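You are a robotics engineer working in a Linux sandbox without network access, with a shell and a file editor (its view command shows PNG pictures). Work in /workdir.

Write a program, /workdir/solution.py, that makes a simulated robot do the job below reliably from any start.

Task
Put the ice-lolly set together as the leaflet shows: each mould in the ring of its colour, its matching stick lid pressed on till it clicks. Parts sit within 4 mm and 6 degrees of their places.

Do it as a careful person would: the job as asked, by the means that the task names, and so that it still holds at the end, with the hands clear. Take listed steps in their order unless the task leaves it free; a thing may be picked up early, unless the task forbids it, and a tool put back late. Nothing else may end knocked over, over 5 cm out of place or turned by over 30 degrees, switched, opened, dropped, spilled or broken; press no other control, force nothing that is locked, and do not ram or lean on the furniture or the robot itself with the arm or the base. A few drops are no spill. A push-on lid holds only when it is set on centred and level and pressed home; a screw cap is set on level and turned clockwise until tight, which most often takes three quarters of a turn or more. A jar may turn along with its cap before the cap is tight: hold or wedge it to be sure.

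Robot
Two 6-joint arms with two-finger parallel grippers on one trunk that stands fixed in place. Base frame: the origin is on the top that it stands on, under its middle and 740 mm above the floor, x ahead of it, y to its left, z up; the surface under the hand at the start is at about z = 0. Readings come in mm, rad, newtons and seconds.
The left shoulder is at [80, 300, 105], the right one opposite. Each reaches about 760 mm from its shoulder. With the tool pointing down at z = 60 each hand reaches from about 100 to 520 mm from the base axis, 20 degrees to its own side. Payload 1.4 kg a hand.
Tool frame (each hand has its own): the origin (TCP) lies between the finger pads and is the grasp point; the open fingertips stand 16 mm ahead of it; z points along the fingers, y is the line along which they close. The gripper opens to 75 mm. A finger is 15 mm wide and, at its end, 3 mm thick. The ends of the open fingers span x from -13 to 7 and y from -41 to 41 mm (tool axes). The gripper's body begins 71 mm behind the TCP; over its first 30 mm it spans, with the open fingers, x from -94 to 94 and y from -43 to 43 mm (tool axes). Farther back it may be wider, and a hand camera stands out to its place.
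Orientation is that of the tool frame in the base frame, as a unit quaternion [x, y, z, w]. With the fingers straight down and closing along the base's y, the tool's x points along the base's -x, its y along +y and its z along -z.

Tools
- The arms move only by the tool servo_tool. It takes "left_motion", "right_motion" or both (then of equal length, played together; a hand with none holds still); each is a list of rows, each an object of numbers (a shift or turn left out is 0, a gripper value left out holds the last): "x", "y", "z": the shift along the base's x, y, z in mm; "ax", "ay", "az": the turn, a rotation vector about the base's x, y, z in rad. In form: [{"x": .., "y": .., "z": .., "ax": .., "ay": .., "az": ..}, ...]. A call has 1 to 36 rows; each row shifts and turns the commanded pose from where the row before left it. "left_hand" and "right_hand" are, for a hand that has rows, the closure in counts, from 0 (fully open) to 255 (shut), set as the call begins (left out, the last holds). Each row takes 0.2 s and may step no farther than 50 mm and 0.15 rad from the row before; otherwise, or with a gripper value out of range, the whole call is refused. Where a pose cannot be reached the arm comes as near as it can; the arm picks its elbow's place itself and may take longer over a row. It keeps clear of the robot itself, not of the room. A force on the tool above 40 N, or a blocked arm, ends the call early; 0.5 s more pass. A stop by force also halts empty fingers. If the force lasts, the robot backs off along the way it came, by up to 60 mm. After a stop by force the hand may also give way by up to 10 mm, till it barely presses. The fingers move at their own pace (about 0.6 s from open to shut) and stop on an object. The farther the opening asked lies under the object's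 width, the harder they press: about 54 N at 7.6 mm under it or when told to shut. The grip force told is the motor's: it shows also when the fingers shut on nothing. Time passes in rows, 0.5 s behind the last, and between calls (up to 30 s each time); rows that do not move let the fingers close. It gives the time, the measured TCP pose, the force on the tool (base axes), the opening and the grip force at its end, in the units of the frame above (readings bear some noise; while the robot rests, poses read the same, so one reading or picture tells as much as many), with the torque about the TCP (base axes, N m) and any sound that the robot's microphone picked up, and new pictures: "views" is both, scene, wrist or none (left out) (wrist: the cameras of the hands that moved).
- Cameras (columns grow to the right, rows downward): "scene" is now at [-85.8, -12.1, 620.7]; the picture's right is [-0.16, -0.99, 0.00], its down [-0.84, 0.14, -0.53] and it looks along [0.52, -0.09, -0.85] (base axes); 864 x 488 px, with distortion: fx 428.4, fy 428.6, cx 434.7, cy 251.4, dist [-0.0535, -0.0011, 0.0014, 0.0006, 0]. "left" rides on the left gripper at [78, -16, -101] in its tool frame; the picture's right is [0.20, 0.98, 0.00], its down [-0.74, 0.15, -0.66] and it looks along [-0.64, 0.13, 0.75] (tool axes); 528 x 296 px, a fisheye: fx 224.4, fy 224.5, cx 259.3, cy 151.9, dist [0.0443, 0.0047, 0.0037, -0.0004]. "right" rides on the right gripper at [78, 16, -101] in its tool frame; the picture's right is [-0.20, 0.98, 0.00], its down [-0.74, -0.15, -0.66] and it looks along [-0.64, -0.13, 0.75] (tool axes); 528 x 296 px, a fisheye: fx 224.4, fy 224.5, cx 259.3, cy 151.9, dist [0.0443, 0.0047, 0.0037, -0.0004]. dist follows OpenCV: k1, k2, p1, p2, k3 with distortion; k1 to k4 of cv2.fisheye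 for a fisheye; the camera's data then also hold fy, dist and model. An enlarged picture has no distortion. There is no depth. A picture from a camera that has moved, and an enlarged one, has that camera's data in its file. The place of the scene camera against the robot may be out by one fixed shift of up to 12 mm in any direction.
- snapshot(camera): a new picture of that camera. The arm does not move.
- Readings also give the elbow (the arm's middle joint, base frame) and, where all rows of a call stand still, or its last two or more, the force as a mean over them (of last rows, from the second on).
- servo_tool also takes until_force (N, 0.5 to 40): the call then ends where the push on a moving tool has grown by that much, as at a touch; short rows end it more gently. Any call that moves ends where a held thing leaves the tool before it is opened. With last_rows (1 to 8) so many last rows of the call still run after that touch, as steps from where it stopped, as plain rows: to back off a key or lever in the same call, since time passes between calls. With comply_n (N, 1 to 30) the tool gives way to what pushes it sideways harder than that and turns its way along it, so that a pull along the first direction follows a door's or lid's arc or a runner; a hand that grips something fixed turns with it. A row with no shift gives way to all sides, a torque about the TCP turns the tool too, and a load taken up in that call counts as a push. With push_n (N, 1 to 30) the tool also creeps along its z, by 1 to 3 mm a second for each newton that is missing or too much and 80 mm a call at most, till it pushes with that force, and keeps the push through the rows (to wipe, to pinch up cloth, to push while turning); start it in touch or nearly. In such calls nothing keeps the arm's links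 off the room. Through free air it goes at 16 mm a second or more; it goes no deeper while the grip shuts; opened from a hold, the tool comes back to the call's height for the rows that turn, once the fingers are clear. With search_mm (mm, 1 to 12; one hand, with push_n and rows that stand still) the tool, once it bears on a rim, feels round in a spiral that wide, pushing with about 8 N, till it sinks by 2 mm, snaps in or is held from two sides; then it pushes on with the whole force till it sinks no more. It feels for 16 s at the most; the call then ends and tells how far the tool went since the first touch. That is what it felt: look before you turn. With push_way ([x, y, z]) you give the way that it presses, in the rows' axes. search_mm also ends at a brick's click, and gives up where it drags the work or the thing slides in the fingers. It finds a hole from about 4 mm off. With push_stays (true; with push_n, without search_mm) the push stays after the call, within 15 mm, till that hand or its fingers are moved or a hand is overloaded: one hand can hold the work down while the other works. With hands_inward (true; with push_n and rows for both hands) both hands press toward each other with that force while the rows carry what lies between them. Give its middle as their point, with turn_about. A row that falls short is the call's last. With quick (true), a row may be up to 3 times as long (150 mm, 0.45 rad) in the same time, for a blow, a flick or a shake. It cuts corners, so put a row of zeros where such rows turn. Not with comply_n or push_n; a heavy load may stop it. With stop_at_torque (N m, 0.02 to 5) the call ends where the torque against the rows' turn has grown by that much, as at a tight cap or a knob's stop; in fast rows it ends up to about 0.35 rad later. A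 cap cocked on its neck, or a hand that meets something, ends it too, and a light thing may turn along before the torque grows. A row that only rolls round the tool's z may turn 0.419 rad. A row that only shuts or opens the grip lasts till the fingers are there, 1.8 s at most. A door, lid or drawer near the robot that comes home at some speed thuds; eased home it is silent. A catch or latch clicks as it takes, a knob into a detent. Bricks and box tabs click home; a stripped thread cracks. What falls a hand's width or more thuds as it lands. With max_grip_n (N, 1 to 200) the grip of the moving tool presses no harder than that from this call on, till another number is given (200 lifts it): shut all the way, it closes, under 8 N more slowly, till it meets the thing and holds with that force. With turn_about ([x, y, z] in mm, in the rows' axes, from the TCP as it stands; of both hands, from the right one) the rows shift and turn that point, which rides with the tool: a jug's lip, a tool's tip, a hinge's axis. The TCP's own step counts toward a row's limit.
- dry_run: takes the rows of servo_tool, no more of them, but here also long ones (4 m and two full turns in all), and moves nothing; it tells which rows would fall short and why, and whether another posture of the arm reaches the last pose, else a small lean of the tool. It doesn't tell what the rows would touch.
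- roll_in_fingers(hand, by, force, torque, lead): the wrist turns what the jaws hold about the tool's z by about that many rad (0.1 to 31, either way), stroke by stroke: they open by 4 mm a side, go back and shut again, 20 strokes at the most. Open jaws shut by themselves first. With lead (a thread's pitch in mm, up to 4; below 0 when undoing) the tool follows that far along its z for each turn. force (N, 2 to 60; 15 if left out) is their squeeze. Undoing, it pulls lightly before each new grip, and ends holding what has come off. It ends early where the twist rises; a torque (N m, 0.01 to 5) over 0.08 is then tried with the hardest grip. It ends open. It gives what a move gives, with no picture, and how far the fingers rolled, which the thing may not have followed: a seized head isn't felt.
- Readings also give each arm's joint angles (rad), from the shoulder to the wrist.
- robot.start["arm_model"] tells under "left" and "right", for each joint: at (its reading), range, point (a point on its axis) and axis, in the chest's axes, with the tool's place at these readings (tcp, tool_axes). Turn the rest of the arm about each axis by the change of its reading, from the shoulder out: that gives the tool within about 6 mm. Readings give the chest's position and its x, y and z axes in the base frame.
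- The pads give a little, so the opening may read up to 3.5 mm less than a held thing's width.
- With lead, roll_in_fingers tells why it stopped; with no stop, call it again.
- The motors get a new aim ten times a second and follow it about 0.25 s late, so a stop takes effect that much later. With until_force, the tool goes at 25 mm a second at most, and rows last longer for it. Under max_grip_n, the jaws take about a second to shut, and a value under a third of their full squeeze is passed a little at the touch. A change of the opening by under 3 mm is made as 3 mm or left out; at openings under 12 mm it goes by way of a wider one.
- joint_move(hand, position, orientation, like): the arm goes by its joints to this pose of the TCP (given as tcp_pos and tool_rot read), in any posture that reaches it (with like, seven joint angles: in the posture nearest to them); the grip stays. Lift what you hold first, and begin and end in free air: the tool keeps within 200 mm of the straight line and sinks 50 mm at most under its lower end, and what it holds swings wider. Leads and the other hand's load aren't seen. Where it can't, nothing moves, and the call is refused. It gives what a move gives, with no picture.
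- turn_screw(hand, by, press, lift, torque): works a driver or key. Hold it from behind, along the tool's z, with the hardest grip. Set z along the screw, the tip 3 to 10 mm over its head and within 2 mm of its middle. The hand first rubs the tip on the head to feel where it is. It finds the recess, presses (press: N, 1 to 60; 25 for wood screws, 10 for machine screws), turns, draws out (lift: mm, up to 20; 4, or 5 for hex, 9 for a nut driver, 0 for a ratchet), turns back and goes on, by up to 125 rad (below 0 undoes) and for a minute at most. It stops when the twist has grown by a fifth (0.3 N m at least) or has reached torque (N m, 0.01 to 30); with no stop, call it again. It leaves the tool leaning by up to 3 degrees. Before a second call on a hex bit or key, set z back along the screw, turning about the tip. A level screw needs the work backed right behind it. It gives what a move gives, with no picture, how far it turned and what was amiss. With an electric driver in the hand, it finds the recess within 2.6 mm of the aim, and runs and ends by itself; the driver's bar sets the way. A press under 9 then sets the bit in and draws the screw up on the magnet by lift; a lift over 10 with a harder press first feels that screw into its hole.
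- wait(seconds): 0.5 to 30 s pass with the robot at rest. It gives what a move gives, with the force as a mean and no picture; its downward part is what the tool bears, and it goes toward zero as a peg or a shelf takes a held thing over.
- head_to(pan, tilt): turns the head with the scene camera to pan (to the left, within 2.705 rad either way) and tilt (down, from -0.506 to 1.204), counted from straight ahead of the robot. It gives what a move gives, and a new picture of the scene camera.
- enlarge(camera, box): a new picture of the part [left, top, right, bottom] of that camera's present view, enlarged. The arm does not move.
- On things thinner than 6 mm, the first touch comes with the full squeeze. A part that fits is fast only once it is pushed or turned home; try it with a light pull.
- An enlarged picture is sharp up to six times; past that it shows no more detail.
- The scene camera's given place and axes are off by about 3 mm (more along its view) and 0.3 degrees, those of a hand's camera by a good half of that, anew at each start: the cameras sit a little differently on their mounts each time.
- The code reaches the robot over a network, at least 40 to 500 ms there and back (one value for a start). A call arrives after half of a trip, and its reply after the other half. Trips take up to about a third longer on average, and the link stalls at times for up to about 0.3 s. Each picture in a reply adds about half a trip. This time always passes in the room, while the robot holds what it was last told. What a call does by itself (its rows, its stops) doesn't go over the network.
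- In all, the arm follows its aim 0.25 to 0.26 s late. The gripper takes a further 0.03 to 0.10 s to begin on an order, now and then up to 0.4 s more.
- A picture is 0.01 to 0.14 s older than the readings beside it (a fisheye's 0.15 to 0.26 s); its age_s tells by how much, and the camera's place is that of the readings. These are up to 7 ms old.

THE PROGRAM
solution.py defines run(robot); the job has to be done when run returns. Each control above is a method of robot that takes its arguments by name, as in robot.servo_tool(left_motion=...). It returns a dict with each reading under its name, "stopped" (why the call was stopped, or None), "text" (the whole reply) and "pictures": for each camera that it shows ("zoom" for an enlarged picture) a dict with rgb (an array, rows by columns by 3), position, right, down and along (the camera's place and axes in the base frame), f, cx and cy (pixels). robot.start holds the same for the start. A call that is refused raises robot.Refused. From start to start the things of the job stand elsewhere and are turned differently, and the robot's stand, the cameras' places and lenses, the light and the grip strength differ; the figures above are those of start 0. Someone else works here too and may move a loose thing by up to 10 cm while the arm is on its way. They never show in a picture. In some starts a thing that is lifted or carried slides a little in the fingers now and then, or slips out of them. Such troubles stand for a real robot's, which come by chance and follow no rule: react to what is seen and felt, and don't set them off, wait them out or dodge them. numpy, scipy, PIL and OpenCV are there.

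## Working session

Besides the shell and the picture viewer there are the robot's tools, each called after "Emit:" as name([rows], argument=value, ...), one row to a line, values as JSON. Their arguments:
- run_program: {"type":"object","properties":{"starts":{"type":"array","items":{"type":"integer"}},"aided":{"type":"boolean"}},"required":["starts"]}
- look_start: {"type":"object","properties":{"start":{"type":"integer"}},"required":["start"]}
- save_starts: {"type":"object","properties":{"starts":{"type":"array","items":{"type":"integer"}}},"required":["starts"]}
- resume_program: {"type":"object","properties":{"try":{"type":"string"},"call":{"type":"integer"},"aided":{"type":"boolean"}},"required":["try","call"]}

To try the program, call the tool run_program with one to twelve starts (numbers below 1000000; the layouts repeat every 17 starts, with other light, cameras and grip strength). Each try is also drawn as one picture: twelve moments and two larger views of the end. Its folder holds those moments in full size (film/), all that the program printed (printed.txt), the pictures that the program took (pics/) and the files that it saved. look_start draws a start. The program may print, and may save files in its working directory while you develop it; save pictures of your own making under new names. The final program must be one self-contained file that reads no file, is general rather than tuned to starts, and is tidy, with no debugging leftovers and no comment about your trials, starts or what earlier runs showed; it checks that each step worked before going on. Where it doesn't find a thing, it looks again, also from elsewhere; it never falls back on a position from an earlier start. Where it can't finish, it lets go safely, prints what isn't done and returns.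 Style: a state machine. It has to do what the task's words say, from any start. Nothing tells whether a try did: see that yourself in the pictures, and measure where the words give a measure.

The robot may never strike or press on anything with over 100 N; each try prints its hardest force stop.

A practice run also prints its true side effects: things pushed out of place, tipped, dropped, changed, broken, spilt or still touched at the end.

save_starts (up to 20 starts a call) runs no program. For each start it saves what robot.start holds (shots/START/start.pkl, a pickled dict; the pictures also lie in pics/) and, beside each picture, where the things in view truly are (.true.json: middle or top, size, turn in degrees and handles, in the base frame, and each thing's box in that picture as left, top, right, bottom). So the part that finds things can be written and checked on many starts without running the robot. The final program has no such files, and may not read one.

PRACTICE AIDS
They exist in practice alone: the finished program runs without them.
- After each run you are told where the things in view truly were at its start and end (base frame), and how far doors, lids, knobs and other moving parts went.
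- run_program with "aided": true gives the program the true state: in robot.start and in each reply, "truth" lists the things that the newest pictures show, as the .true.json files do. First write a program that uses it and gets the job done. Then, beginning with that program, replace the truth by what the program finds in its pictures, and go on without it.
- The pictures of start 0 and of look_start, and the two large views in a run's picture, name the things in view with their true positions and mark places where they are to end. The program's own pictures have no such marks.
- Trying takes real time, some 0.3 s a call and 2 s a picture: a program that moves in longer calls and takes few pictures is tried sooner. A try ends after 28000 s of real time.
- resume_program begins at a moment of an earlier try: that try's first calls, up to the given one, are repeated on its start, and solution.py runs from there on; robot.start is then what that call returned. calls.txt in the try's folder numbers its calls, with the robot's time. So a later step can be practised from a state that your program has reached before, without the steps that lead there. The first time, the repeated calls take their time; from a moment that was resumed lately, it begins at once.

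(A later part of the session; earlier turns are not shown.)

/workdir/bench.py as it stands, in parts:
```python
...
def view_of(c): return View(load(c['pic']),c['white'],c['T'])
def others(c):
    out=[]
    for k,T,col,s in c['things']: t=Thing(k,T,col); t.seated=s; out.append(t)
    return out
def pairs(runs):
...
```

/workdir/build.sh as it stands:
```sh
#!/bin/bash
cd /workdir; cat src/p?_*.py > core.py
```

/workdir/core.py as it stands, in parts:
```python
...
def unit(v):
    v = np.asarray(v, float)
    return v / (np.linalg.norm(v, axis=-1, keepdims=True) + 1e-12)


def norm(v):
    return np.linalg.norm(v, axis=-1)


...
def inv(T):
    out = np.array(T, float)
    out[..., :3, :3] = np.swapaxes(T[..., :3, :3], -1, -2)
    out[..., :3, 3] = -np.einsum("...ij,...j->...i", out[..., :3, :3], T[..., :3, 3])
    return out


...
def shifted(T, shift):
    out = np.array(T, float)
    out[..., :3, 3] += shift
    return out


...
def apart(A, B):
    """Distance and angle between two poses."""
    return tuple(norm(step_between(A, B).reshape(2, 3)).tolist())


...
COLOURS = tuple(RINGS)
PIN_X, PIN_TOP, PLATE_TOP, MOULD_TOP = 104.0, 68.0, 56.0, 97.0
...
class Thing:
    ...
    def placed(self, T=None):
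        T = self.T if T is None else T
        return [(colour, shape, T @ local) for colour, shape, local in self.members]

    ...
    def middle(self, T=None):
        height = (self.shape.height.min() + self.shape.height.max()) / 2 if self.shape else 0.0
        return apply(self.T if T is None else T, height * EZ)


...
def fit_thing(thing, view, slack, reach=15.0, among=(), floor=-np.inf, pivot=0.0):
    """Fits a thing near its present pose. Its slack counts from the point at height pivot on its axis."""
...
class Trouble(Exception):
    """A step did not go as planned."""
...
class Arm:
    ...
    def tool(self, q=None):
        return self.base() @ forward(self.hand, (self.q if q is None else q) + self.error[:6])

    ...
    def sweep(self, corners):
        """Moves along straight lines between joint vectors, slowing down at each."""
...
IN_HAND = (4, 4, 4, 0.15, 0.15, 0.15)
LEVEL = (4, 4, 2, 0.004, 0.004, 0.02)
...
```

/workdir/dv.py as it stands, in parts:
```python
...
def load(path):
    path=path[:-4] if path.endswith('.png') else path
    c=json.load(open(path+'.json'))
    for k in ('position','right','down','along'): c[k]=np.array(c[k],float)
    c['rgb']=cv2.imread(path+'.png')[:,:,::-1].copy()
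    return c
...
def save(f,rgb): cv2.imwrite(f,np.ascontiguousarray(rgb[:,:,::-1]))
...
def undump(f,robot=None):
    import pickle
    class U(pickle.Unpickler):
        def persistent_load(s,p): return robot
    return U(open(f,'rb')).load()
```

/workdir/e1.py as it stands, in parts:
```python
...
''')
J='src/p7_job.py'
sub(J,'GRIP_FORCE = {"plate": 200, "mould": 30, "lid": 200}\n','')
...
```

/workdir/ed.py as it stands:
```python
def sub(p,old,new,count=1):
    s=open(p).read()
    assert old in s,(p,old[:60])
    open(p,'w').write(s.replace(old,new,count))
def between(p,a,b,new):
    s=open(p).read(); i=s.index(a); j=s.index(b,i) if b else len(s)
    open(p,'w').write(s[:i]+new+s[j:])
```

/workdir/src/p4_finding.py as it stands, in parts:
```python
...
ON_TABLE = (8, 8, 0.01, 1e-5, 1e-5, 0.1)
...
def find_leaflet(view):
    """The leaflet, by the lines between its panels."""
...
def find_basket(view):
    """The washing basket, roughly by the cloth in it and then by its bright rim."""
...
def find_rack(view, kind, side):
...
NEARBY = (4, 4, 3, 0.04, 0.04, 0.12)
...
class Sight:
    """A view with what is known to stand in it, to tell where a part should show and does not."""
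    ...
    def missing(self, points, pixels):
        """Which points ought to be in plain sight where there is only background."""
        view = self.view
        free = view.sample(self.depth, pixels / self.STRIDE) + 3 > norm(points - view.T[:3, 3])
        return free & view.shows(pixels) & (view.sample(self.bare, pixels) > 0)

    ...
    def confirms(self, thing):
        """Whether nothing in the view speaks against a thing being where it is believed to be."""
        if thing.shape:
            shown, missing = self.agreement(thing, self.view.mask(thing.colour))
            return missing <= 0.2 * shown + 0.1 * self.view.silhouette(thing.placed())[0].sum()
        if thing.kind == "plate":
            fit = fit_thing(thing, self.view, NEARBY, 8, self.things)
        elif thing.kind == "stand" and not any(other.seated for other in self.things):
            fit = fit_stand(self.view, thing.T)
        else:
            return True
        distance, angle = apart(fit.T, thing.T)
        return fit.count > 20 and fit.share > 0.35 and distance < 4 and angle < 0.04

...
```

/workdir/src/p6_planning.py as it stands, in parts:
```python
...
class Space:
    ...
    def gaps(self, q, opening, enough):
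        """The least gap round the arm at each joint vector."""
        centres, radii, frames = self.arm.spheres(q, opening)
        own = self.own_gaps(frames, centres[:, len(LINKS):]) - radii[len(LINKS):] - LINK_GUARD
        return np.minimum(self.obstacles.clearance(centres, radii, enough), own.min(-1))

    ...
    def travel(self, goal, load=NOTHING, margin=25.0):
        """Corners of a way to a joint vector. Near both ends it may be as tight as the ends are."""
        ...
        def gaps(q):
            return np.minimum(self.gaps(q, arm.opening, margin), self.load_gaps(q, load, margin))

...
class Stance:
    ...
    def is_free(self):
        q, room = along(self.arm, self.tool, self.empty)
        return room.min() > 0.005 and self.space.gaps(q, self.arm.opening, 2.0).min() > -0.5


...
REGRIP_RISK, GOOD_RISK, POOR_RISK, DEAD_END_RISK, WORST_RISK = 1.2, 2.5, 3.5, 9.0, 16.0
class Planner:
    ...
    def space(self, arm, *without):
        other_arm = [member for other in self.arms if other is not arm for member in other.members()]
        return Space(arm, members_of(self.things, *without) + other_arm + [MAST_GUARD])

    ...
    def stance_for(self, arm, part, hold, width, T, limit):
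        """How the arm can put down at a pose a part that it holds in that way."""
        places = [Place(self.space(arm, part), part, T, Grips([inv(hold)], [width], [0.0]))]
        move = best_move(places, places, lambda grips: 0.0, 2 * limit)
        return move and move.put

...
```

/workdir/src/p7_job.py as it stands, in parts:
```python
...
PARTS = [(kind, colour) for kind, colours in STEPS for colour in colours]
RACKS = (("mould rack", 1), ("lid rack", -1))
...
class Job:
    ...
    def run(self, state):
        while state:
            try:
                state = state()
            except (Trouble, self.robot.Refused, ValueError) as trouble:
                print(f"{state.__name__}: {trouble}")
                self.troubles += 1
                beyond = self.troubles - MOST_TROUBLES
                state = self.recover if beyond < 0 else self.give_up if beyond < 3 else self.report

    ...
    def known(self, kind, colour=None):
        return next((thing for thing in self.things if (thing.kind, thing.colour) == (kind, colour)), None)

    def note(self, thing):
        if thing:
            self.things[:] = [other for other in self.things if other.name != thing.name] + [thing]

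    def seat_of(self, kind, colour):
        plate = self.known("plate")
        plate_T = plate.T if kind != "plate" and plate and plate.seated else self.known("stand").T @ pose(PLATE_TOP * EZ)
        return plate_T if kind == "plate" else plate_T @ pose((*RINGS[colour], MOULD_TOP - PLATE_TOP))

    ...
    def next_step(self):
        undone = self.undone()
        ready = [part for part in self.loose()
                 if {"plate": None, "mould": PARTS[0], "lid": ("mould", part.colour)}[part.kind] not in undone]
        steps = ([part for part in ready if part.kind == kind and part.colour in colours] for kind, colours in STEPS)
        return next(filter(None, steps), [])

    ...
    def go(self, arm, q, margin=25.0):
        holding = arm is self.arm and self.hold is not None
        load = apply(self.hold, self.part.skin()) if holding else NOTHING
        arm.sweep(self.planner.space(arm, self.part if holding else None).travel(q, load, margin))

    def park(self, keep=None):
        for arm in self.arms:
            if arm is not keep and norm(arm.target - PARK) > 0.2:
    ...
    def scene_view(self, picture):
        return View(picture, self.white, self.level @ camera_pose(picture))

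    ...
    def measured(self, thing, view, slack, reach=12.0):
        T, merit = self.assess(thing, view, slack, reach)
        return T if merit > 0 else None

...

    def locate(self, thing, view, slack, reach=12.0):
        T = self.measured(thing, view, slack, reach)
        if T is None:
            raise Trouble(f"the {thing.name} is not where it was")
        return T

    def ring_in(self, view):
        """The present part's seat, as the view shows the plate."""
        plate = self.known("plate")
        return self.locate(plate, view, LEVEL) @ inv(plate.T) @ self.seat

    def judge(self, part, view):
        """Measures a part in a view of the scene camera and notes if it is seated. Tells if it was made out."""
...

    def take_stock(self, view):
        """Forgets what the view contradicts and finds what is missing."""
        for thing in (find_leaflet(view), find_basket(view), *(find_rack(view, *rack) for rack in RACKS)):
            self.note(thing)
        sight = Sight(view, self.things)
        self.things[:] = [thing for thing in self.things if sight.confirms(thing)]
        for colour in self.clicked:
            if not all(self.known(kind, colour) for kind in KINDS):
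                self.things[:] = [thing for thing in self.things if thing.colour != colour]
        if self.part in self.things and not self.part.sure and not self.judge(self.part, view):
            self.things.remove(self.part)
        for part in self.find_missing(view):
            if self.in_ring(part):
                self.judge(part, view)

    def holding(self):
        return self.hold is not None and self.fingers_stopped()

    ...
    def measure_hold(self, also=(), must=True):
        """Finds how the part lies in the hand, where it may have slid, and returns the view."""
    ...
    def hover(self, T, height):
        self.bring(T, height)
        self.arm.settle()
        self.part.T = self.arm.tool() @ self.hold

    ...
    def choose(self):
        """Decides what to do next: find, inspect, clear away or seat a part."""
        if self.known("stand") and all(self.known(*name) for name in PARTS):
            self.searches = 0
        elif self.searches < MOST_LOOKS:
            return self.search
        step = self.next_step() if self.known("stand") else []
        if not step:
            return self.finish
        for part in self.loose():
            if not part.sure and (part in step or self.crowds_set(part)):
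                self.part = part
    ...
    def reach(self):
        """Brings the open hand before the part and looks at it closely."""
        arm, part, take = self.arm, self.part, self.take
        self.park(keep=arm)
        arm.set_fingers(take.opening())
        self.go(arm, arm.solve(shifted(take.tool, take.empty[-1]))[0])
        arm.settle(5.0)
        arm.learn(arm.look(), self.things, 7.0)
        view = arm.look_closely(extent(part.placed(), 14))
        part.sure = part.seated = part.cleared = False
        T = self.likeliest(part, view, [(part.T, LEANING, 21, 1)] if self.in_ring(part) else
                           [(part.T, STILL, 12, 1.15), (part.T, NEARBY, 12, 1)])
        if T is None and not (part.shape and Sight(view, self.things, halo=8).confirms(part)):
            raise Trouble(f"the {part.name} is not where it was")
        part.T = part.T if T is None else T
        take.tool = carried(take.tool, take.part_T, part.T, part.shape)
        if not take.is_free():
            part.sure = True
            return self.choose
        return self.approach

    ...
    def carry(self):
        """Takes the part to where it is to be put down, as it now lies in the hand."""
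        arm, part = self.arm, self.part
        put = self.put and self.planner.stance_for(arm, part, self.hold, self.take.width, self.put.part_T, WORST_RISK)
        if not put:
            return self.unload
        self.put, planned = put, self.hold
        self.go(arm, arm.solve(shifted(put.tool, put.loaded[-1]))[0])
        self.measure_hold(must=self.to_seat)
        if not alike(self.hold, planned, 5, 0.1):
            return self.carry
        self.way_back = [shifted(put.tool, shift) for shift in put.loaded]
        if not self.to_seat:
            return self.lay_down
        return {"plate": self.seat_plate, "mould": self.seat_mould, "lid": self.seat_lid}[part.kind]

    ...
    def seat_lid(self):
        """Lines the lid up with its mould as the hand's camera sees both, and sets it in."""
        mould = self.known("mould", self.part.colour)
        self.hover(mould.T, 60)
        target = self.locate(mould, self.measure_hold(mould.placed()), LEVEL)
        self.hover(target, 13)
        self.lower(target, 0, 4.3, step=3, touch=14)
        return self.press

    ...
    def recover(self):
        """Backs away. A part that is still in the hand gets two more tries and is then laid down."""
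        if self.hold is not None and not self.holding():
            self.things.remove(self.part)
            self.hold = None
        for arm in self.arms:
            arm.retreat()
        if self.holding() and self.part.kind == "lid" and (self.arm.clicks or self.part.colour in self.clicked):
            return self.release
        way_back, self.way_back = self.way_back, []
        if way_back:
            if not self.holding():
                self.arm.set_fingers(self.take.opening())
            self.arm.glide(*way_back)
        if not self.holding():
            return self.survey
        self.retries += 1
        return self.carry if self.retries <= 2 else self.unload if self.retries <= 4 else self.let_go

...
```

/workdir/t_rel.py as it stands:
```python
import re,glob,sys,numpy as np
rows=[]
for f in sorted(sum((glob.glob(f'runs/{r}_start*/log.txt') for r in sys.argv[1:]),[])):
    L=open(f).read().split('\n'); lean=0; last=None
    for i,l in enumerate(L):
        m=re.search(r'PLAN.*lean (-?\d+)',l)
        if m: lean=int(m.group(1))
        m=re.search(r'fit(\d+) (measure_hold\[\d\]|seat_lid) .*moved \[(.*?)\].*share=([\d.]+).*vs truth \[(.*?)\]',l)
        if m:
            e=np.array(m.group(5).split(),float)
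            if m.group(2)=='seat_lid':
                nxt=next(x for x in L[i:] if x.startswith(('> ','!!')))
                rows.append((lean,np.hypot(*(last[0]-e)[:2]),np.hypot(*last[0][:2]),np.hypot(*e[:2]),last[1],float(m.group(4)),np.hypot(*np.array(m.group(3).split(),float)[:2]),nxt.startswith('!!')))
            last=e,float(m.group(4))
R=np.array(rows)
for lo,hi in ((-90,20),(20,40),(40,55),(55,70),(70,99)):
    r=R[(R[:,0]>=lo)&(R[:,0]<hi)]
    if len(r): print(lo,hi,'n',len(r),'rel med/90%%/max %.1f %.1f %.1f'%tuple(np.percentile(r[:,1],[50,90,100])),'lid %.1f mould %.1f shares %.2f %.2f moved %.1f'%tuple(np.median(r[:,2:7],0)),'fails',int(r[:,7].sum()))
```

```bash
cd /workdir && python3 t_rel.py 023 029 030; grep -h "PRINT" runs/029*/log.txt runs/030*/log.txt | sed -E 's/(yellow|orange|red|purple|blue|green) //; s/[0-9.]+/N/g' | cut -c1-130 | sort | uniq -c | sort -rn; grep -h "seat_lid.*share" runs/029*/log.txt runs/030*/log.txt | sed -E 's/.*moved (\[.*\]) [0-9.]+d n=([0-9]+) share=([0-9.]+).*truth (.*)/\3 \2 \1 \4/' | sort -n | head -14
```

```text
-90 20 n 3 rel med/90%/max 4.2 4.8 5.0 lid 1.1 mould 3.9 shares 0.45 0.08 moved 3.7 fails 3
20 40 n 40 rel med/90%/max 1.4 2.4 7.8 lid 3.0 mould 2.7 shares 0.65 0.72 moved 2.5 fails 1
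40 55 n 7 rel med/90%/max 1.0 2.6 3.4 lid 3.4 mould 2.7 shares 0.58 0.86 moved 2.9 fails 0
55 70 n 24 rel med/90%/max 2.8 5.5 7.7 lid 5.3 mould 2.4 shares 0.62 0.91 moved 2.5 fails 3
70 99 n 13 rel med/90%/max 1.7 9.1 13.1 lid 2.1 mould 2.8 shares 0.62 0.58 moved 3.4 fails 4
     10 PRINT unload: there is no place for the lid
      7 PRINT seat_lid: the lid did not go down into its place
      6 PRINT choose: no way to take the lid
      6 PRINT carry: the right arm was stopped: stopped in row N (right hand): the held thing left the tool; the commanded pose is now the
      5 PRINT grasp: the lid cannot be made out in the hand
      4 PRINT seat_lid: the mould is not where it was
      4 PRINT not done: the lid is not in its place
      4 PRINT grasp: the fingers closed to N mm on the lid
      3 PRINT choose: no way to take the mould
      3 PRINT carry: the lid cannot be made out in the hand
      2 PRINT reach: the mould is not where it was
      2 PRINT grasp: the hand met something on its way to the lid
      1 PRINT survey: the right arm was stopped: leant on
      1 PRINT seat_mould: the mould cannot be made out in the hand
      1 PRINT seat_lid: the right hand is caught on something
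      1 PRINT recover: the right arm was stopped: leant on
      1 PRINT recover: the right arm cannot reach that far
      1 PRINT reach: the lid is not where it was
      1 PRINT press: the right arm was stopped: stopped in row N (right hand): the arm was blocked; the commanded pose is now the measuone
      1 PRINT not done: the mould is not in its place
      1 PRINT grasp: the right arm was stopped: leant on
      1 PRINT grasp: the right arm cannot reach that far
      1 PRINT carry: the mould cannot be made out in the hand
      1 PRINT carry: the left arm was stopped: stopped in row N (left hand): the held thing left the tool; the commanded pose is now the m
0.07 19 [0.2 3.7 0.2] [ 0.2  4.2 -0.3] t0
0.08 15 [-1.5 -4.  -0. ] [-1.6 -3.6 -0.5] t0
0.09 25 [0.4 2.6 0.1] [ 0.3  3.1 -0.4] t0
0.20 43 [ 3.3  0.8 -4.2] [ 1.8  0.1 -4.7] t0
0.40 66 [ 5.1 10.4 -4.7] [ 4.6 11.8 -5.2] t0
0.42 79 [ 5.5  9.1 -4. ] [ 3.9  8.4 -4.5] t0
0.45 40 [ 0.2 -2.2 -0.8] [-0.9 -2.  -1.3] t0
0.47 74 [1.  2.1 2. ] [0.4 1.8 1.5] t0
0.48 43 [ 1.5 -2.5  0.1] [ 0.3 -2.3 -0.4] t0
0.54 105 [ 2.  -0.2  2.1] [3.1 1.7 1.6] t0
0.54 85 [ 3.3  0.1 -0.6] [ 3.   0.1 -1.1] t0
0.54 90 [1.4 4.3 3.3] [1.1 4.5 2.8] t0
0.55 76 [2.6 2.7 0.5] [ 2.   2.8 -0. ] t0
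0.55 81 [ 1.9 -0.3  0.7] [ 3.5 -1.3  0.2] t0
```

```bash
cd /workdir && cat t_b4.py | head -40; cat > t_set.py <<'EOF'
from bench import *
rows=[]
for h,c in pairs(['029','030']):
    view=view_of(c); oth=others(c); kind,T0,col=c['thing']; mould=Thing(kind,T0,col)
    lid=next(t for t in oth if t.kind=='lid' and t.colour==col)
    # refit lid with the present model
    lid.T=fit_thing(lid,view,IN_HAND,8,[t for t in oth if t is not lid]+[mould]).T
    lt=h['truth']; e_lid=lid.middle()-lt['centre']; mt=np.array(c['truth']['centre'])
    f=fit_thing(mould,view,LEVEL,12,oth,PLATE_TOP); e1=mould.middle(f.T)-mt-e_lid
    whole=Thing('mould',T0,col); whole.members=[(cc,s,inv(T0)@T) for t in oth+[mould] if t.seated or t is mould for cc,s,T in t.placed() if cc in COLOURS and t.kind!='plate']
    g=fit_thing(whole,view,(4,4,2,.004,.004,.004),12,[lid],PLATE_TOP); e2=mould.middle(g.T)-mt-e_lid
    e0=mould.middle()-mt-e_lid
    lean=np.degrees(np.arccos(-c['tool'][2,2])); low=view.T[2,3]-lid.T[2,3]
    rows.append((lean,low,f.share,g.share,norm(e0[:2]),norm(e1[:2]),norm(e2[:2]),g.count,f.count))
R=np.array(rows); np.save('v/set.npy',R)
np.set_printoptions(precision=2)
print(R[(R[:,2]<0.6)|(R[:,5]>3.5)])
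for lo,hi in ((0,25),(25,40),(40,55),(55,70),(70,99)):
    r=R[(R[:,0]>=lo)&(R[:,0]<hi)]
    if len(r): print(lo,hi,len(r),'prior',np.percentile(r[:,4],[50,90,100]),'mould',np.percentile(r[:,5],[50,90,100]),'set',np.percentile(r[:,6],[50,90,100]))
EOF
python3 t_set.py
```

```text
from bench import *
C=[c for c in cases('runs/030_start2') if c['thing'][2]=='orange' and c['thing'][0]=='mould' and c['slack']==IN_HAND]
out=[]
for c in C[4:13:4]:
    v=view_of(c); t=Thing(*c['thing']); f=fit_thing(t,v,c['slack'],8,others(c),56); im=overlay(v,[],1); o=outlines_near(t.placed(),v,8,members_of(others(c)),56)['orange']
    print(c['call'],f.count,f.share,c['white'],np.percentile(v.hsv[v.covered(t.placed())>0],[10,50,90],axis=0).round(2).tolist())
    cv2.drawContours(im,cv2.findContours(v.mask('orange'),cv2.RETR_LIST,cv2.CHAIN_APPROX_NONE)[0],-1,(255,0,0),1)
    for u,g in zip(v.project(o.origin+100*o.ray),f.good): cv2.circle(im,(int(u[0]),int(u[1])),2,(0,255,0) if g else (0,0,255),-1)
    out.append(cv2.resize(im,(560,560)))
cv2.imwrite('v/m.png',np.hstack(out))
[[ 39.62  56.88   0.6    0.58   1.48   2.62   1.92 191.   108.  ]
 [ 82.17 -43.16   0.58   0.65   2.56   1.48   0.61 185.    69.  ]
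 [ 81.67 -47.06   0.55   0.48   1.59   2.06   3.67 439.    97.  ]
 [ 29.98 165.01   0.08   0.06   0.85   4.96  11.95  15.    15.  ]
 [ 30.95 165.2    0.09   0.19   2.11   3.53   7.93  85.    25.  ]
 [ 29.99 164.85   0.07   0.18   1.     4.2    9.05  80.    19.  ]
 [ 78.17 -37.07   0.55   0.6    2.87   3.37   3.02 195.    81.  ]
 [ 39.83  56.94   0.54   0.52   2.42   2.1    1.63 164.    90.  ]
 [ 90.56 -56.68   0.57   0.62   2.39   1.53   2.35 532.    72.  ]
 [ 25.16  92.01   0.58   0.46   5.84   3.66   3.61 462.    83.  ]
 [ 29.13  78.28   0.58   0.57   0.66   0.32   0.34 445.    95.  ]
 [ 36.93  64.24   0.54   0.48   2.5    0.82   1.69 284.   105.  ]
 [ 64.79  -3.     0.49   0.6    4.23   3.83   2.68 465.    40.  ]
 [ 63.5   -0.59   0.52   0.62   5.27   4.39   3.43 486.    43.  ]
 [ 28.98  79.63   0.47   0.46   1.72   0.68   2.02 437.    74.  ]
 [ 74.8  -31.12   0.4    0.31   2.87  12.75   3.33 154.    66.  ]
 [ 77.44 -37.15   0.42   0.38   4.23  10.33   2.95 195.    79.  ]
 [ 81.53 -46.17   0.2    0.59   3.3    0.21   2.89 618.    43.  ]
 [ 29.39  79.47   0.54   0.47   2.49   0.85   0.66 347.    85.  ]]
25 40 32 prior [2.5  3.75 5.84] mould [1.17 3.44 4.96] set [ 1.66  3.92 11.95]
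40 55 8 prior [2.1  3.6  4.82] mould [1.08 1.92 1.93] set [1.46 2.33 2.72]
55 70 21 prior [3.19 4.1  5.27] mould [1.2  1.96 4.39] set [1.84 2.82 3.71]
70 99 14 prior [2.87 3.6  4.23] mould [ 1.58  8.24 12.75] set [2.21 3.24 3.67]
```

```bash
cd /workdir && cat > /tmp/e.py <<'EOF'
from ed import *
J='src/p7_job.py'; P='src/p6_planning.py'; F='src/p4_finding.py'
sub(J,"except (Trouble, self.robot.Refused, ValueError) as trouble:","except Exception as trouble:")
sub(J,'''        arm.sweep(self.planner.space(arm, self.part if holding else None).travel(q, load, margin))
''','''        arm.sweep(self.planner.space(arm, self.part if holding else None).travel(q, load, margin))
        if holding:
            self.part.T = arm.tool() @ self.hold
''')
between(J,"    def locate(self, thing, view, slack","    def ring_in",'''    def presumed(self, thing, view):
        """The pose of a thing that could not be measured, if the view does not speak against it."""
        if not Sight(view, self.things, halo=10).confirms(thing):
            raise Trouble(f"the {thing.name} is not where it was")
        return thing.T

    def locate(self, thing, view, slack, within=np.inf):
        T = self.measured(thing, view, slack)
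        return T if T is not None and apart(T, thing.T)[0] < within else self.presumed(thing, view)

''')
sub(J,"target = self.locate(mould, self.measure_hold(mould.placed()), LEVEL)","target = self.locate(mould, self.measure_hold(mould.placed()), LEVEL, within=8)")
sub(J,"        self.hover(mould.T, 60)\n","        self.hover(mould.T, 32 if self.retries == 1 else 60)\n")
between(J,"        if T is None and not (part.shape and Sight(view, self.things, halo=8)","        take.tool = carried",'''        T = self.presumed(part, view) if T is None else T
        if not self.put:        # a part in a tight place is half hidden, which makes its distance unsure
            ray = unit(part.middle() - view.T[:3, 3])
            T = shifted(T, 0.6 * ((part.middle() - part.middle(T)) @ ray) * ray)
        part.T = T
''')
sub(P,"self.space.gaps(q, self.arm.opening, 2.0).min() > -0.5","self.space.gaps(q, self.arm.opening, 2.0).min() > -1.5")
between(J,"    def take_stock(self, view):","        for colour in self.clicked:",'''    def take_stock(self, view):
        """Forgets what the view contradicts and finds what is missing."""
        certain = [find_leaflet(view), find_basket(view), *(find_rack(view, *rack) for rack in RACKS), self.holding() and self.part]
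        for thing in certain:
            self.note(thing)
        sight = Sight(view, self.things)
        self.things[:] = [thing for thing in self.things if thing in certain or sight.confirms(thing)]
''')
sub(J,"        if self.part in self.things and not self.part.sure and not self.judge(self.part, view):","        if self.part in self.things and not (self.part.sure or self.holding() or self.judge(self.part, view)):")
sub(F,'''            fit = fit_thing(thing, self.view, NEARBY, 8, self.things)
''','''            fit = fit_thing(thing, self.view, NEARBY, 8, self.things)
        elif thing.kind.endswith("rack"):
            fit = fit_thing(thing, self.view, ON_TABLE, 10)
''')
sub(J,'''        if self.known("stand") and all(self.known(*name) for name in PARTS):
''','''        if self.hold is not None:
            return self.carry if self.to_seat and self.known("stand") and self.part in self.next_step() else self.unload
        if self.known("stand") and all(self.known(*name) for name in PARTS):
''')
sub(J,'''        put = self.put and self.planner.stance_for(arm, part, self.hold, self.take.width, self.put.part_T, WORST_RISK)
''','''        if self.to_seat:
            self.seat = self.put.part_T = self.seat_of(part.kind, part.colour)
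        put = self.put and self.planner.stance_for(arm, part, self.hold, self.take.width, self.put.part_T, WORST_RISK)
''')
sub(J,"        return self.carry if self.retries <= 2 else self.unload if self.retries <= 4 else self.let_go","        return self.check if self.retries <= 2 else self.unload if self.retries <= 4 else self.let_go")
EOF
python3 /tmp/e.py && ./build.sh && cat > t_rack.py <<'EOF'
from bench import *
# how the racks fit in the plain scene snapshots
for run in sorted(glob.glob('runs/030_start*')):
    st=sorted(glob.glob(run+'/state_*_choose.pkl'),key=lambda p:int(p.split('_')[-2]))
    calls=[l.split() for l in open(run+'/calls.txt')]; n=[(int(c[0]),c) for c in calls if c[3] in('head_to','enlarge','snapshot')]
    pics=[p for p in sorted(glob.glob(run+'/pics/*.png'),key=lambda p:int(os.path.basename(p).split('_')[0])) if '/000_' not in p]
    P={k:p for (k,c),p in zip(n,pics)}; out=[]
    for s in st[::2]:
        k=int(s.split('_')[-2])
        if 'scene' in P.get(k,''):
            J=undump(s,None); v=J.scene_view(load(P[k]))
            for kind,_ in RACKS:
                t=Thing(kind,J.known(kind).T); f=fit_thing(t,v,ON_TABLE,10); out.append((f.count,f.share,*apart(f.T,t.T)))
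    out=np.array(out); np.set_printoptions(precision=3); print(run,len(out),out.min(0)[:2],out.max(0)[2:])
EOF
python3 t_rack.py
```

```text
runs/030_start0 4 [46.     0.442] [0.56  0.003]
runs/030_start12 22 [45.     0.459] [0.9   0.001]
runs/030_start13 18 [37.     0.298] [0.84  0.003]
runs/030_start2 20 [42.     0.488] [10.724  0.001]
runs/030_start4 18 [37.     0.402] [0.908 0.004]
runs/030_start6 18 [57.     0.533] [0.755 0.002]
runs/030_start9 22 [30.     0.418] [0.724 0.003]
```

Emit:
run_program(starts=[0,13,5,8,10,11,15,16], aided=true)

```text
start 0: the program ran to its end; ended at 1236 s after 593 calls; force stops 0; side effects: none; picture: runs/033_start0/film.png
truly, at the start (base frame, mm): steel lolly stand middle [353.0, -59.0, 34.0], turned 92.0 degrees; white rack plate middle [246.0, -367.0, 25.0], turned -111.0 degrees; green lolly mould middle [490.0, 233.0, 51.0], turned -99.0 degrees; purple lolly mould middle [415.0, 225.0, 51.0], turned -90.0 degrees; orange lolly mould middle [503.0, 124.0, 51.0], turned 50.0 degrees; yellow lolly mould middle [131.0, 140.0, 19.0], turned 90.0 degrees; red lolly mould middle [245.0, 219.0, 51.0], turned 163.0 degrees; blue lolly mould middle [498.0, 307.0, 51.0], turned -89.0 degrees; blue stick lid middle [526.0, -132.0, 24.0], turned -152.0 degrees; yellow stick lid middle [555.0, -363.0, 24.0], turned -26.0 degrees; red stick lid middle [441.0, -552.0, 24.0], turned -120.0 degrees; orange stick lid middle [414.0, -301.0, 56.0], turned -85.0 degrees; green stick lid middle [421.0, -381.0, 56.0], turned -85.0 degrees; purple stick lid middle [429.0, -460.0, 56.0], turned -85.0 degrees; left mould board middle [375.0, 225.0, 22.0], turned -90.0 degrees; small teal t-shirt middle [369.0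, 449.0, 43.0], its own corners (two of the hem, then the upper outer ends) [[363.0, 514.0, 5.0], [372.0, 456.0, 5.0], [263.0, 413.0, 5.0], [444.0, 502.0, 5.0]], the middle of its top edge [347.0, 403.0, 12.0], 16% lying open
truly, at the end (base frame, mm): steel lolly stand middle [353.0, -59.0, 34.0], turned 92.0 degrees; white rack plate middle [353.0, -60.0, 67.0], turned 92.0 degrees; green lolly mould middle [402.0, -122.0, 55.0], turned -110.0 degrees; purple lolly mould middle [397.0, 5.0, 55.0], turned -109.0 degrees; orange lolly mould middle [308.0, -62.0, 55.0], turned 22.0 degrees; yellow lolly mould middle [306.0, 2.0, 55.0], turned 120.0 degrees; red lolly mould middle [309.0, -125.0, 55.0], turned 177.0 degrees; blue lolly mould middle [398.0, -59.0, 55.0], turned -135.0 degrees; blue stick lid middle [398.0, -59.0, 89.0], turned -160.0 degrees; yellow stick lid middle [306.0, 2.0, 89.0], turned -154.0 degrees; red stick lid middle [309.0, -125.0, 89.0], turned 157.0 degrees; orange stick lid middle [308.0, -62.0, 89.0], turned -33.0 degrees; green stick lid middle [402.0, -122.0, 89.0], turned -33.0 degrees; purple stick lid middle [397.0, 5.0, 89.0], turned -3.0 degrees
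calls 593 undone 0 carries 24 troubles 2 real 885s cpu 65s

start 13: the program ran to its end; ended at 1292 s after 567 calls; force stops 0; side effects: none; picture: runs/033_start13/film.png
truly, at the start (base frame, mm): steel lolly stand middle [326.0, 43.0, 34.0], turned 178.0 degrees; white rack plate middle [235.0, -321.0, 25.0], turned -99.0 degrees; green lolly mould middle [468.0, 426.0, 51.0], turned 84.0 degrees; purple lolly mould middle [489.0, 337.0, 51.0], turned -72.0 degrees; orange lolly mould middle [499.0, 78.0, 43.0], turned -37.0 degrees; yellow lolly mould middle [276.0, 425.0, 51.0], turned 176.0 degrees; red lolly mould middle [254.0, 342.0, 51.0], turned -24.0 degrees; blue lolly mould middle [315.0, 136.0, 25.0], turned 127.0 degrees; blue stick lid middle [498.0, -104.0, 24.0], turned -131.0 degrees; yellow stick lid middle [418.0, -324.0, 32.0], turned -131.0 degrees; red stick lid middle [493.0, -397.0, 56.0], turned -94.0 degrees; orange stick lid middle [374.0, -185.0, 32.0], turned 92.0 degrees; green stick lid middle [357.0, -392.0, 32.0], turned -71.0 degrees; purple stick lid middle [418.0, -392.0, 56.0], turned -94.0 degrees; right mould board middle [377.0, -309.0, 32.0], turned -94.0 degrees; left mould board middle [375.0, 325.0, 22.0], turned -90.0 degrees
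truly, at the end (base frame, mm): steel lolly stand middle [326.0, 43.0, 34.0], turned 178.0 degrees; white rack plate middle [325.0, 44.0, 67.0], turned 178.0 degrees; green lolly mould middle [392.0, 87.0, 55.0], turned 12.0 degrees; purple lolly mould middle [263.0, 91.0, 55.0], turned -148.0 degrees; orange lolly mould middle [322.0, -3.0, 55.0], turned -48.0 degrees; yellow lolly mould middle [261.0, -1.0, 55.0], turned 45.0 degrees; red lolly mould middle [389.0, -5.0, 55.0], turned -16.0 degrees; blue lolly mould middle [327.0, 90.0, 55.0], turned 20.0 degrees; blue stick lid middle [327.0, 90.0, 89.0], turned -123.0 degrees; yellow stick lid middle [467.0, -327.0, 25.0], turned -47.0 degrees; red stick lid middle [389.0, -5.0, 89.0], turned -34.0 degrees; orange stick lid middle [322.0, -3.0, 89.0], turned 168.0 degrees; green stick lid middle [392.0, 87.0, 89.0], turned 161.0 degrees; purple stick lid middle [263.0, 91.0, 89.0], turned 15.0 degrees
calls 567 undone 1 carries 19 troubles 5 real 1098s cpu 227s

start 5: the program ran to its end; ended at 980 s after 540 calls; force stops 0; side effects: none; picture: runs/033_start5/film.png
truly, at the start (base frame, mm): steel lolly stand middle [373.0, -196.0, 34.0], turned 173.0 degrees; white rack plate middle [242.0, -512.0, 25.0], turned 167.0 degrees; green lolly mould middle [415.0, 205.0, 51.0], turned -90.0 degrees; purple lolly mould middle [415.0, 125.0, 51.0], turned -90.0 degrees; orange lolly mould middle [428.0, -88.0, 23.0], turned -16.0 degrees; yellow lolly mould middle [238.0, 176.0, 51.0], turned -16.0 degrees; red lolly mould middle [206.0, 91.0, 43.0], turned 131.0 degrees; blue lolly mould middle [481.0, 103.0, 51.0], turned -148.0 degrees; blue stick lid middle [497.0, -405.0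, 56.0], turned -90.0 degrees; yellow stick lid middle [497.0, -485.0, 56.0], turned -90.0 degrees; red stick lid middle [545.0, -653.0, 24.0], turned -96.0 degrees; orange stick lid middle [514.0, -221.0, 17.0], turned -157.0 degrees; green stick lid middle [422.0, -485.0, 56.0], turned -90.0 degrees; purple stick lid middle [414.0, -651.0, 24.0], turned -130.0 degrees; small teal t-shirt middle [369.0, 349.0, 42.0], its own corners (two of the hem, then the upper outer ends) [[363.0, 414.0, 5.0], [372.0, 356.0, 5.0], [263.0, 313.0, 5.0], [444.0, 402.0, 5.0]], the middle of its top edge [347.0, 303.0, 12.0], 17% lying open; washing basket middle [355.0, 355.0, 45.0], turned 180.0 degrees
truly, at the end (base frame, mm): steel lolly stand middle [373.0, -196.0, 34.0], turned 173.0 degrees; white rack plate middle [374.0, -195.0, 67.0], turned 174.0 degrees; green lolly mould middle [443.0, -156.0, 55.0], turned -127.0 degrees; purple lolly mould middle [315.0, -143.0, 55.0], turned -118.0 degrees; orange lolly mould middle [367.0, -242.0, 55.0], turned 67.0 degrees; yellow lolly mould middle [304.0, -234.0, 55.0], turned -110.0 degrees; red lolly mould middle [434.0, -248.0, 55.0], turned 70.0 degrees; blue lolly mould middle [379.0, -151.0, 55.0], turned 150.0 degrees; blue stick lid middle [379.0, -151.0, 89.0], turned -51.0 degrees; yellow stick lid middle [304.0, -234.0, 89.0], turned -83.0 degrees; red stick lid middle [434.0, -248.0, 89.0], turned 166.0 degrees; orange stick lid middle [367.0, -242.0, 89.0], turned -122.0 degrees; green stick lid middle [443.0, -156.0, 89.0], turned -37.0 degrees; purple stick lid middle [315.0, -143.0, 89.0], turned 118.0 degrees
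calls 540 undone 0 carries 16 troubles 0 real 806s cpu 66s

start 8: the program ran to its end; ended at 1156 s after 488 calls; force stops 0; side effects: none; picture: runs/033_start8/film.png
truly, at the start (base frame, mm): steel lolly stand middle [361.0, 7.0, 34.0], turned 179.0 degrees; white rack plate middle [265.0, -237.0, 25.0], turned -93.0 degrees; green lolly mould middle [415.0, 405.0, 51.0], turned -90.0 degrees; purple lolly mould middle [511.0, 402.0, 51.0], turned 68.0 degrees; orange lolly mould middle [395.0, 186.0, 51.0], turned -150.0 degrees; yellow lolly mould middle [330.0, 405.0, 51.0], turned -90.0 degrees; red lolly mould middle [258.0, 380.0, 51.0], turned 118.0 degrees; blue lolly mould middle [619.0, 269.0, 18.0], turned -100.0 degrees; blue stick lid middle [543.0, -129.0, 24.0], turned -30.0 degrees; yellow stick lid middle [497.0, -285.0, 56.0], turned -90.0 degrees; red stick lid middle [376.0, -439.0, 24.0], turned -102.0 degrees; orange stick lid middle [450.0, -129.0, 24.0], turned 52.0 degrees; green stick lid middle [494.0, -485.0, 24.0], turned -83.0 degrees; purple stick lid middle [422.0, -365.0, 56.0], turned -90.0 degrees; left mould board middle [375.0, 325.0, 22.0], turned -90.0 degrees; right mould board middle [375.0, -285.0, 32.0], turned -90.0 degrees
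truly, at the end (base frame, mm): steel lolly stand middle [361.0, 7.0, 34.0], turned 179.0 degrees; white rack plate middle [361.0, 6.0, 67.0], turned 179.0 degrees; green lolly mould middle [427.0, 51.0, 55.0], turned -131.0 degrees; purple lolly mould middle [299.0, 54.0, 55.0], turned 14.0 degrees; orange lolly mould middle [359.0, -39.0, 55.0], turned -158.0 degrees; yellow lolly mould middle [296.0, -38.0, 55.0], turned -135.0 degrees; red lolly mould middle [424.0, -41.0, 55.0], turned -4.0 degrees; blue lolly mould middle [362.0, 51.0, 55.0], turned -16.0 degrees; blue stick lid middle [362.0, 51.0, 89.0], turned -178.0 degrees; yellow stick lid middle [296.0, -38.0, 89.0], turned -33.0 degrees; red stick lid middle [424.0, -41.0, 89.0], turned -169.0 degrees; orange stick lid middle [359.0, -39.0, 89.0], turned -108.0 degrees; green stick lid middle [427.0, 51.0, 89.0], turned 41.0 degrees; purple stick lid middle [299.0, 54.0, 89.0], turned -3.0 degrees
calls 488 undone 0 carries 18 troubles 0 real 786s cpu 50s

start 10: the program ran to its end; ended at 1069 s after 469 calls; force stops 0; side effects: none; picture: runs/033_start10/film.png
truly, at the start (base frame, mm): steel lolly stand middle [381.0, -77.0, 34.0], turned -90.0 degrees; white rack plate middle [293.0, -456.0, 25.0], turned 95.0 degrees; green lolly mould middle [510.0, 287.0, 51.0], turned 130.0 degrees; purple lolly mould middle [418.0, 208.0, 51.0], turned -91.0 degrees; orange lolly mould middle [517.0, 84.0, 51.0], turned 88.0 degrees; yellow lolly mould middle [228.0, 231.0, 51.0], turned 62.0 degrees; red lolly mould middle [202.0, 157.0, 43.0], turned -93.0 degrees; blue lolly mould middle [625.0, 216.0, 18.0], turned -100.0 degrees; blue stick lid middle [484.0, -303.0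, 56.0], turned -82.0 degrees; yellow stick lid middle [496.0, -382.0, 56.0], turned -82.0 degrees; red stick lid middle [491.0, -595.0, 24.0], turned -5.0 degrees; orange stick lid middle [413.0, -217.0, 24.0], turned 75.0 degrees; green stick lid middle [421.0, -393.0, 56.0], turned -82.0 degrees; purple stick lid middle [507.0, -635.0, 24.0], turned 158.0 degrees; left mould board middle [378.0, 209.0, 22.0], turned -91.0 degrees; small teal t-shirt middle [369.0, 449.0, 43.0], its own corners (two of the hem, then the upper outer ends) [[363.0, 514.0, 5.0], [372.0, 456.0, 5.0], [263.0, 413.0, 5.0], [444.0, 502.0, 5.0]], the middle of its top edge [347.0, 403.0, 12.0], 16% lying open
truly, at the end (base frame, mm): steel lolly stand middle [381.0, -77.0, 34.0], turned -90.0 degrees; white rack plate middle [382.0, -76.0, 67.0], turned -90.0 degrees; green lolly mould middle [337.0, -11.0, 55.0], turned 70.0 degrees; purple lolly mould middle [336.0, -139.0, 55.0], turned -105.0 degrees; orange lolly mould middle [428.0, -77.0, 55.0], turned 52.0 degrees; yellow lolly mould middle [428.0, -140.0, 55.0], turned 15.0 degrees; red lolly mould middle [429.0, -13.0, 55.0], turned -106.0 degrees; blue lolly mould middle [335.0, -77.0, 55.0], turned 135.0 degrees; blue stick lid middle [335.0, -77.0, 89.0], turned -35.0 degrees; yellow stick lid middle [428.0, -140.0, 89.0], turned -33.0 degrees; red stick lid middle [429.0, -13.0, 89.0], turned 10.0 degrees; orange stick lid middle [428.0, -77.0, 89.0], turned 125.0 degrees; green stick lid middle [337.0, -11.0, 89.0], turned -19.0 degrees; purple stick lid middle [336.0, -139.0, 89.0], turned 176.0 degrees
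calls 469 undone 0 carries 17 troubles 0 real 749s cpu 54s

start 11: the program ran to its end; ended at 1187 s after 568 calls; force stops 0; side effects: none; picture: runs/033_start11/film.png
truly, at the start (base frame, mm): steel lolly stand middle [242.0, -74.0, 34.0], turned -75.0 degrees; white rack plate middle [244.0, -461.0, 25.0], turned 92.0 degrees; green lolly mould middle [473.0, 265.0, 51.0], turned 66.0 degrees; purple lolly mould middle [462.0, 153.0, 51.0], turned 137.0 degrees; orange lolly mould middle [383.0, 18.0, 19.0], turned 158.0 degrees; yellow lolly mould middle [173.0, 278.0, 51.0], turned 92.0 degrees; red lolly mould middle [178.0, 201.0, 51.0], turned 129.0 degrees; blue lolly mould middle [280.0, 145.0, 51.0], turned -90.0 degrees; blue stick lid middle [458.0, -150.0, 24.0], turned 158.0 degrees; yellow stick lid middle [499.0, -639.0, 24.0], turned -79.0 degrees; red stick lid middle [443.0, -446.0, 56.0], turned -90.0 degrees; orange stick lid middle [321.0, -273.0, 32.0], turned -21.0 degrees; green stick lid middle [367.0, -366.0, 56.0], turned -90.0 degrees; purple stick lid middle [368.0, -446.0, 56.0], turned -90.0 degrees; left mould board middle [325.0, 225.0, 22.0], turned -90.0 degrees; small teal t-shirt middle [319.0, 449.0, 43.0], its own corners (two of the hem, then the upper outer ends) [[313.0, 514.0, 5.0], [322.0, 456.0, 5.0], [213.0, 413.0, 5.0], [394.0, 502.0, 5.0]], the middle of its top edge [297.0, 403.0, 12.0], 16% lying open
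truly, at the end (base frame, mm): steel lolly stand middle [242.0, -74.0, 34.0], turned -75.0 degrees; white rack plate middle [241.0, -74.0, 67.0], turned -75.0 degrees; green lolly mould middle [181.0, -23.0, 55.0], turned -7.0 degrees; purple lolly mould middle [214.0, -146.0, 55.0], turned 90.0 degrees; orange lolly mould middle [286.0, -62.0, 55.0], turned 0.0 degrees; yellow lolly mould middle [301.0, -125.0, 55.0], turned 60.0 degrees; red lolly mould middle [271.0, 0.0, 55.0], turned 41.0 degrees; blue lolly mould middle [198.0, -84.0, 55.0], turned 150.0 degrees; blue stick lid middle [198.0, -84.0, 89.0], turned -96.0 degrees; yellow stick lid middle [301.0, -125.0, 89.0], turned -124.0 degrees; red stick lid middle [271.0, 0.0, 89.0], turned -1.0 degrees; orange stick lid middle [286.0, -62.0, 89.0], turned 132.0 degrees; green stick lid middle [181.0, -23.0, 89.0], turned -5.0 degrees; purple stick lid middle [214.0, -146.0, 89.0], turned 14.0 degrees
calls 568 undone 0 carries 20 troubles 5 real 882s cpu 66s

start 15: the program ran to its end; ended at 888 s after 441 calls; force stops 0; side effects: none; picture: runs/033_start15/film.png
truly, at the start (base frame, mm): steel lolly stand middle [316.0, 36.0, 34.0], turned 0.0 degrees; white rack plate middle [295.0, -268.0, 25.0], turned -85.0 degrees; green lolly mould middle [476.0, 373.0, 51.0], turned 78.0 degrees; purple lolly mould middle [415.0, 325.0, 51.0], turned -90.0 degrees; orange lolly mould middle [385.0, 133.0, 24.0], turned 20.0 degrees; yellow lolly mould middle [270.0, 432.0, 51.0], turned 145.0 degrees; red lolly mould middle [248.0, 349.0, 51.0], turned 66.0 degrees; blue lolly mould middle [478.0, 264.0, 51.0], turned -86.0 degrees; blue stick lid middle [492.0, -16.0,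 24.0], turned 119.0 degrees; yellow stick lid middle [492.0, -251.0, 56.0], turned -85.0 degrees; red stick lid middle [565.0, -367.0, 24.0], turned -6.0 degrees; orange stick lid middle [410.0, -178.0, 56.0], turned -85.0 degrees; green stick lid middle [417.0, -258.0, 56.0], turned -85.0 degrees; purple stick lid middle [424.0, -337.0, 56.0], turned -85.0 degrees; right mould board middle [370.0, -262.0, 32.0], turned -85.0 degrees; left mould board middle [375.0, 325.0, 22.0], turned -90.0 degrees
truly, at the end (base frame, mm): steel lolly stand middle [316.0, 36.0, 34.0], turned 0.0 degrees; white rack plate middle [315.0, 36.0, 67.0], turned 0.0 degrees; green lolly mould middle [251.0, -11.0, 55.0], turned 35.0 degrees; purple lolly mould middle [380.0, -10.0, 55.0], turned -135.0 degrees; orange lolly mould middle [316.0, 82.0, 55.0], turned 148.0 degrees; yellow lolly mould middle [381.0, 81.0, 55.0], turned 15.0 degrees; red lolly mould middle [253.0, 82.0, 55.0], turned 75.0 degrees; blue lolly mould middle [316.0, -10.0, 55.0], turned -128.0 degrees; blue stick lid middle [316.0, -10.0, 89.0], turned -57.0 degrees; yellow stick lid middle [381.0, 81.0, 89.0], turned -28.0 degrees; red stick lid middle [253.0, 82.0, 89.0], turned -60.0 degrees; orange stick lid middle [316.0, 82.0, 89.0], turned -47.0 degrees; green stick lid middle [251.0, -11.0, 89.0], turned -21.0 degrees; purple stick lid middle [380.0, -10.0, 89.0], turned -29.0 degrees
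calls 441 undone 0 carries 17 troubles 0 real 652s cpu 49s

start 16: the program ran to its end; ended at 1144 s after 595 calls; force stops 0; side effects: none; picture: runs/033_start16/film.png
truly, at the start (base frame, mm): steel lolly stand middle [381.0, 9.0, 34.0], turned 158.0 degrees; white rack plate middle [246.0, -279.0, 25.0], turned 177.0 degrees; green lolly mould middle [524.0, 263.0, 51.0], turned -9.0 degrees; purple lolly mould middle [516.0, 344.0, 51.0], turned 136.0 degrees; orange lolly mould middle [474.0, 191.0, 51.0], turned 89.0 degrees; yellow lolly mould middle [280.0, 404.0, 51.0], turned -162.0 degrees; red lolly mould middle [235.0, 293.0, 51.0], turned -70.0 degrees; blue lolly mould middle [324.0, 231.0, 51.0], turned -95.0 degrees; blue stick lid middle [497.0, -205.0, 56.0], turned -90.0 degrees; yellow stick lid middle [497.0, -285.0, 56.0], turned -90.0 degrees; red stick lid middle [559.0, -394.0, 24.0], turned -3.0 degrees; orange stick lid middle [373.0, -159.0, 32.0], turned -141.0 degrees; green stick lid middle [390.0, -373.0, 32.0], turned -27.0 degrees; purple stick lid middle [474.0, -445.0, 24.0], turned -37.0 degrees; right mould board middle [375.0, -285.0, 32.0], turned -90.0 degrees; left mould board middle [375.0, 307.0, 22.0], turned -95.0 degrees
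truly, at the end (base frame, mm): steel lolly stand middle [381.0, 9.0, 34.0], turned 158.0 degrees; white rack plate middle [381.0, 8.0, 67.0], turned 158.0 degrees; green lolly mould middle [459.0, 27.0, 55.0], turned -43.0 degrees; purple lolly mould middle [340.0, 76.0, 55.0], turned 103.0 degrees; orange lolly mould middle [364.0, -34.0, 55.0], turned 53.0 degrees; yellow lolly mould middle [305.0, -9.0, 55.0], turned 146.0 degrees; red lolly mould middle [424.0, -59.0, 55.0], turned 173.0 degrees; blue lolly mould middle [398.0, 50.0, 55.0], turned -97.0 degrees; blue stick lid middle [398.0, 50.0, 89.0], turned -46.0 degrees; yellow stick lid middle [305.0, -9.0, 89.0], turned -38.0 degrees; red stick lid middle [424.0, -59.0, 89.0], turned 154.0 degrees; orange stick lid middle [364.0, -34.0, 89.0], turned -177.0 degrees; green stick lid middle [459.0, 27.0, 89.0], turned 141.0 degrees; purple stick lid middle [340.0, 76.0, 89.0], turned -140.0 degrees
calls 595 undone 0 carries 23 troubles 2 real 866s cpu 72s
```

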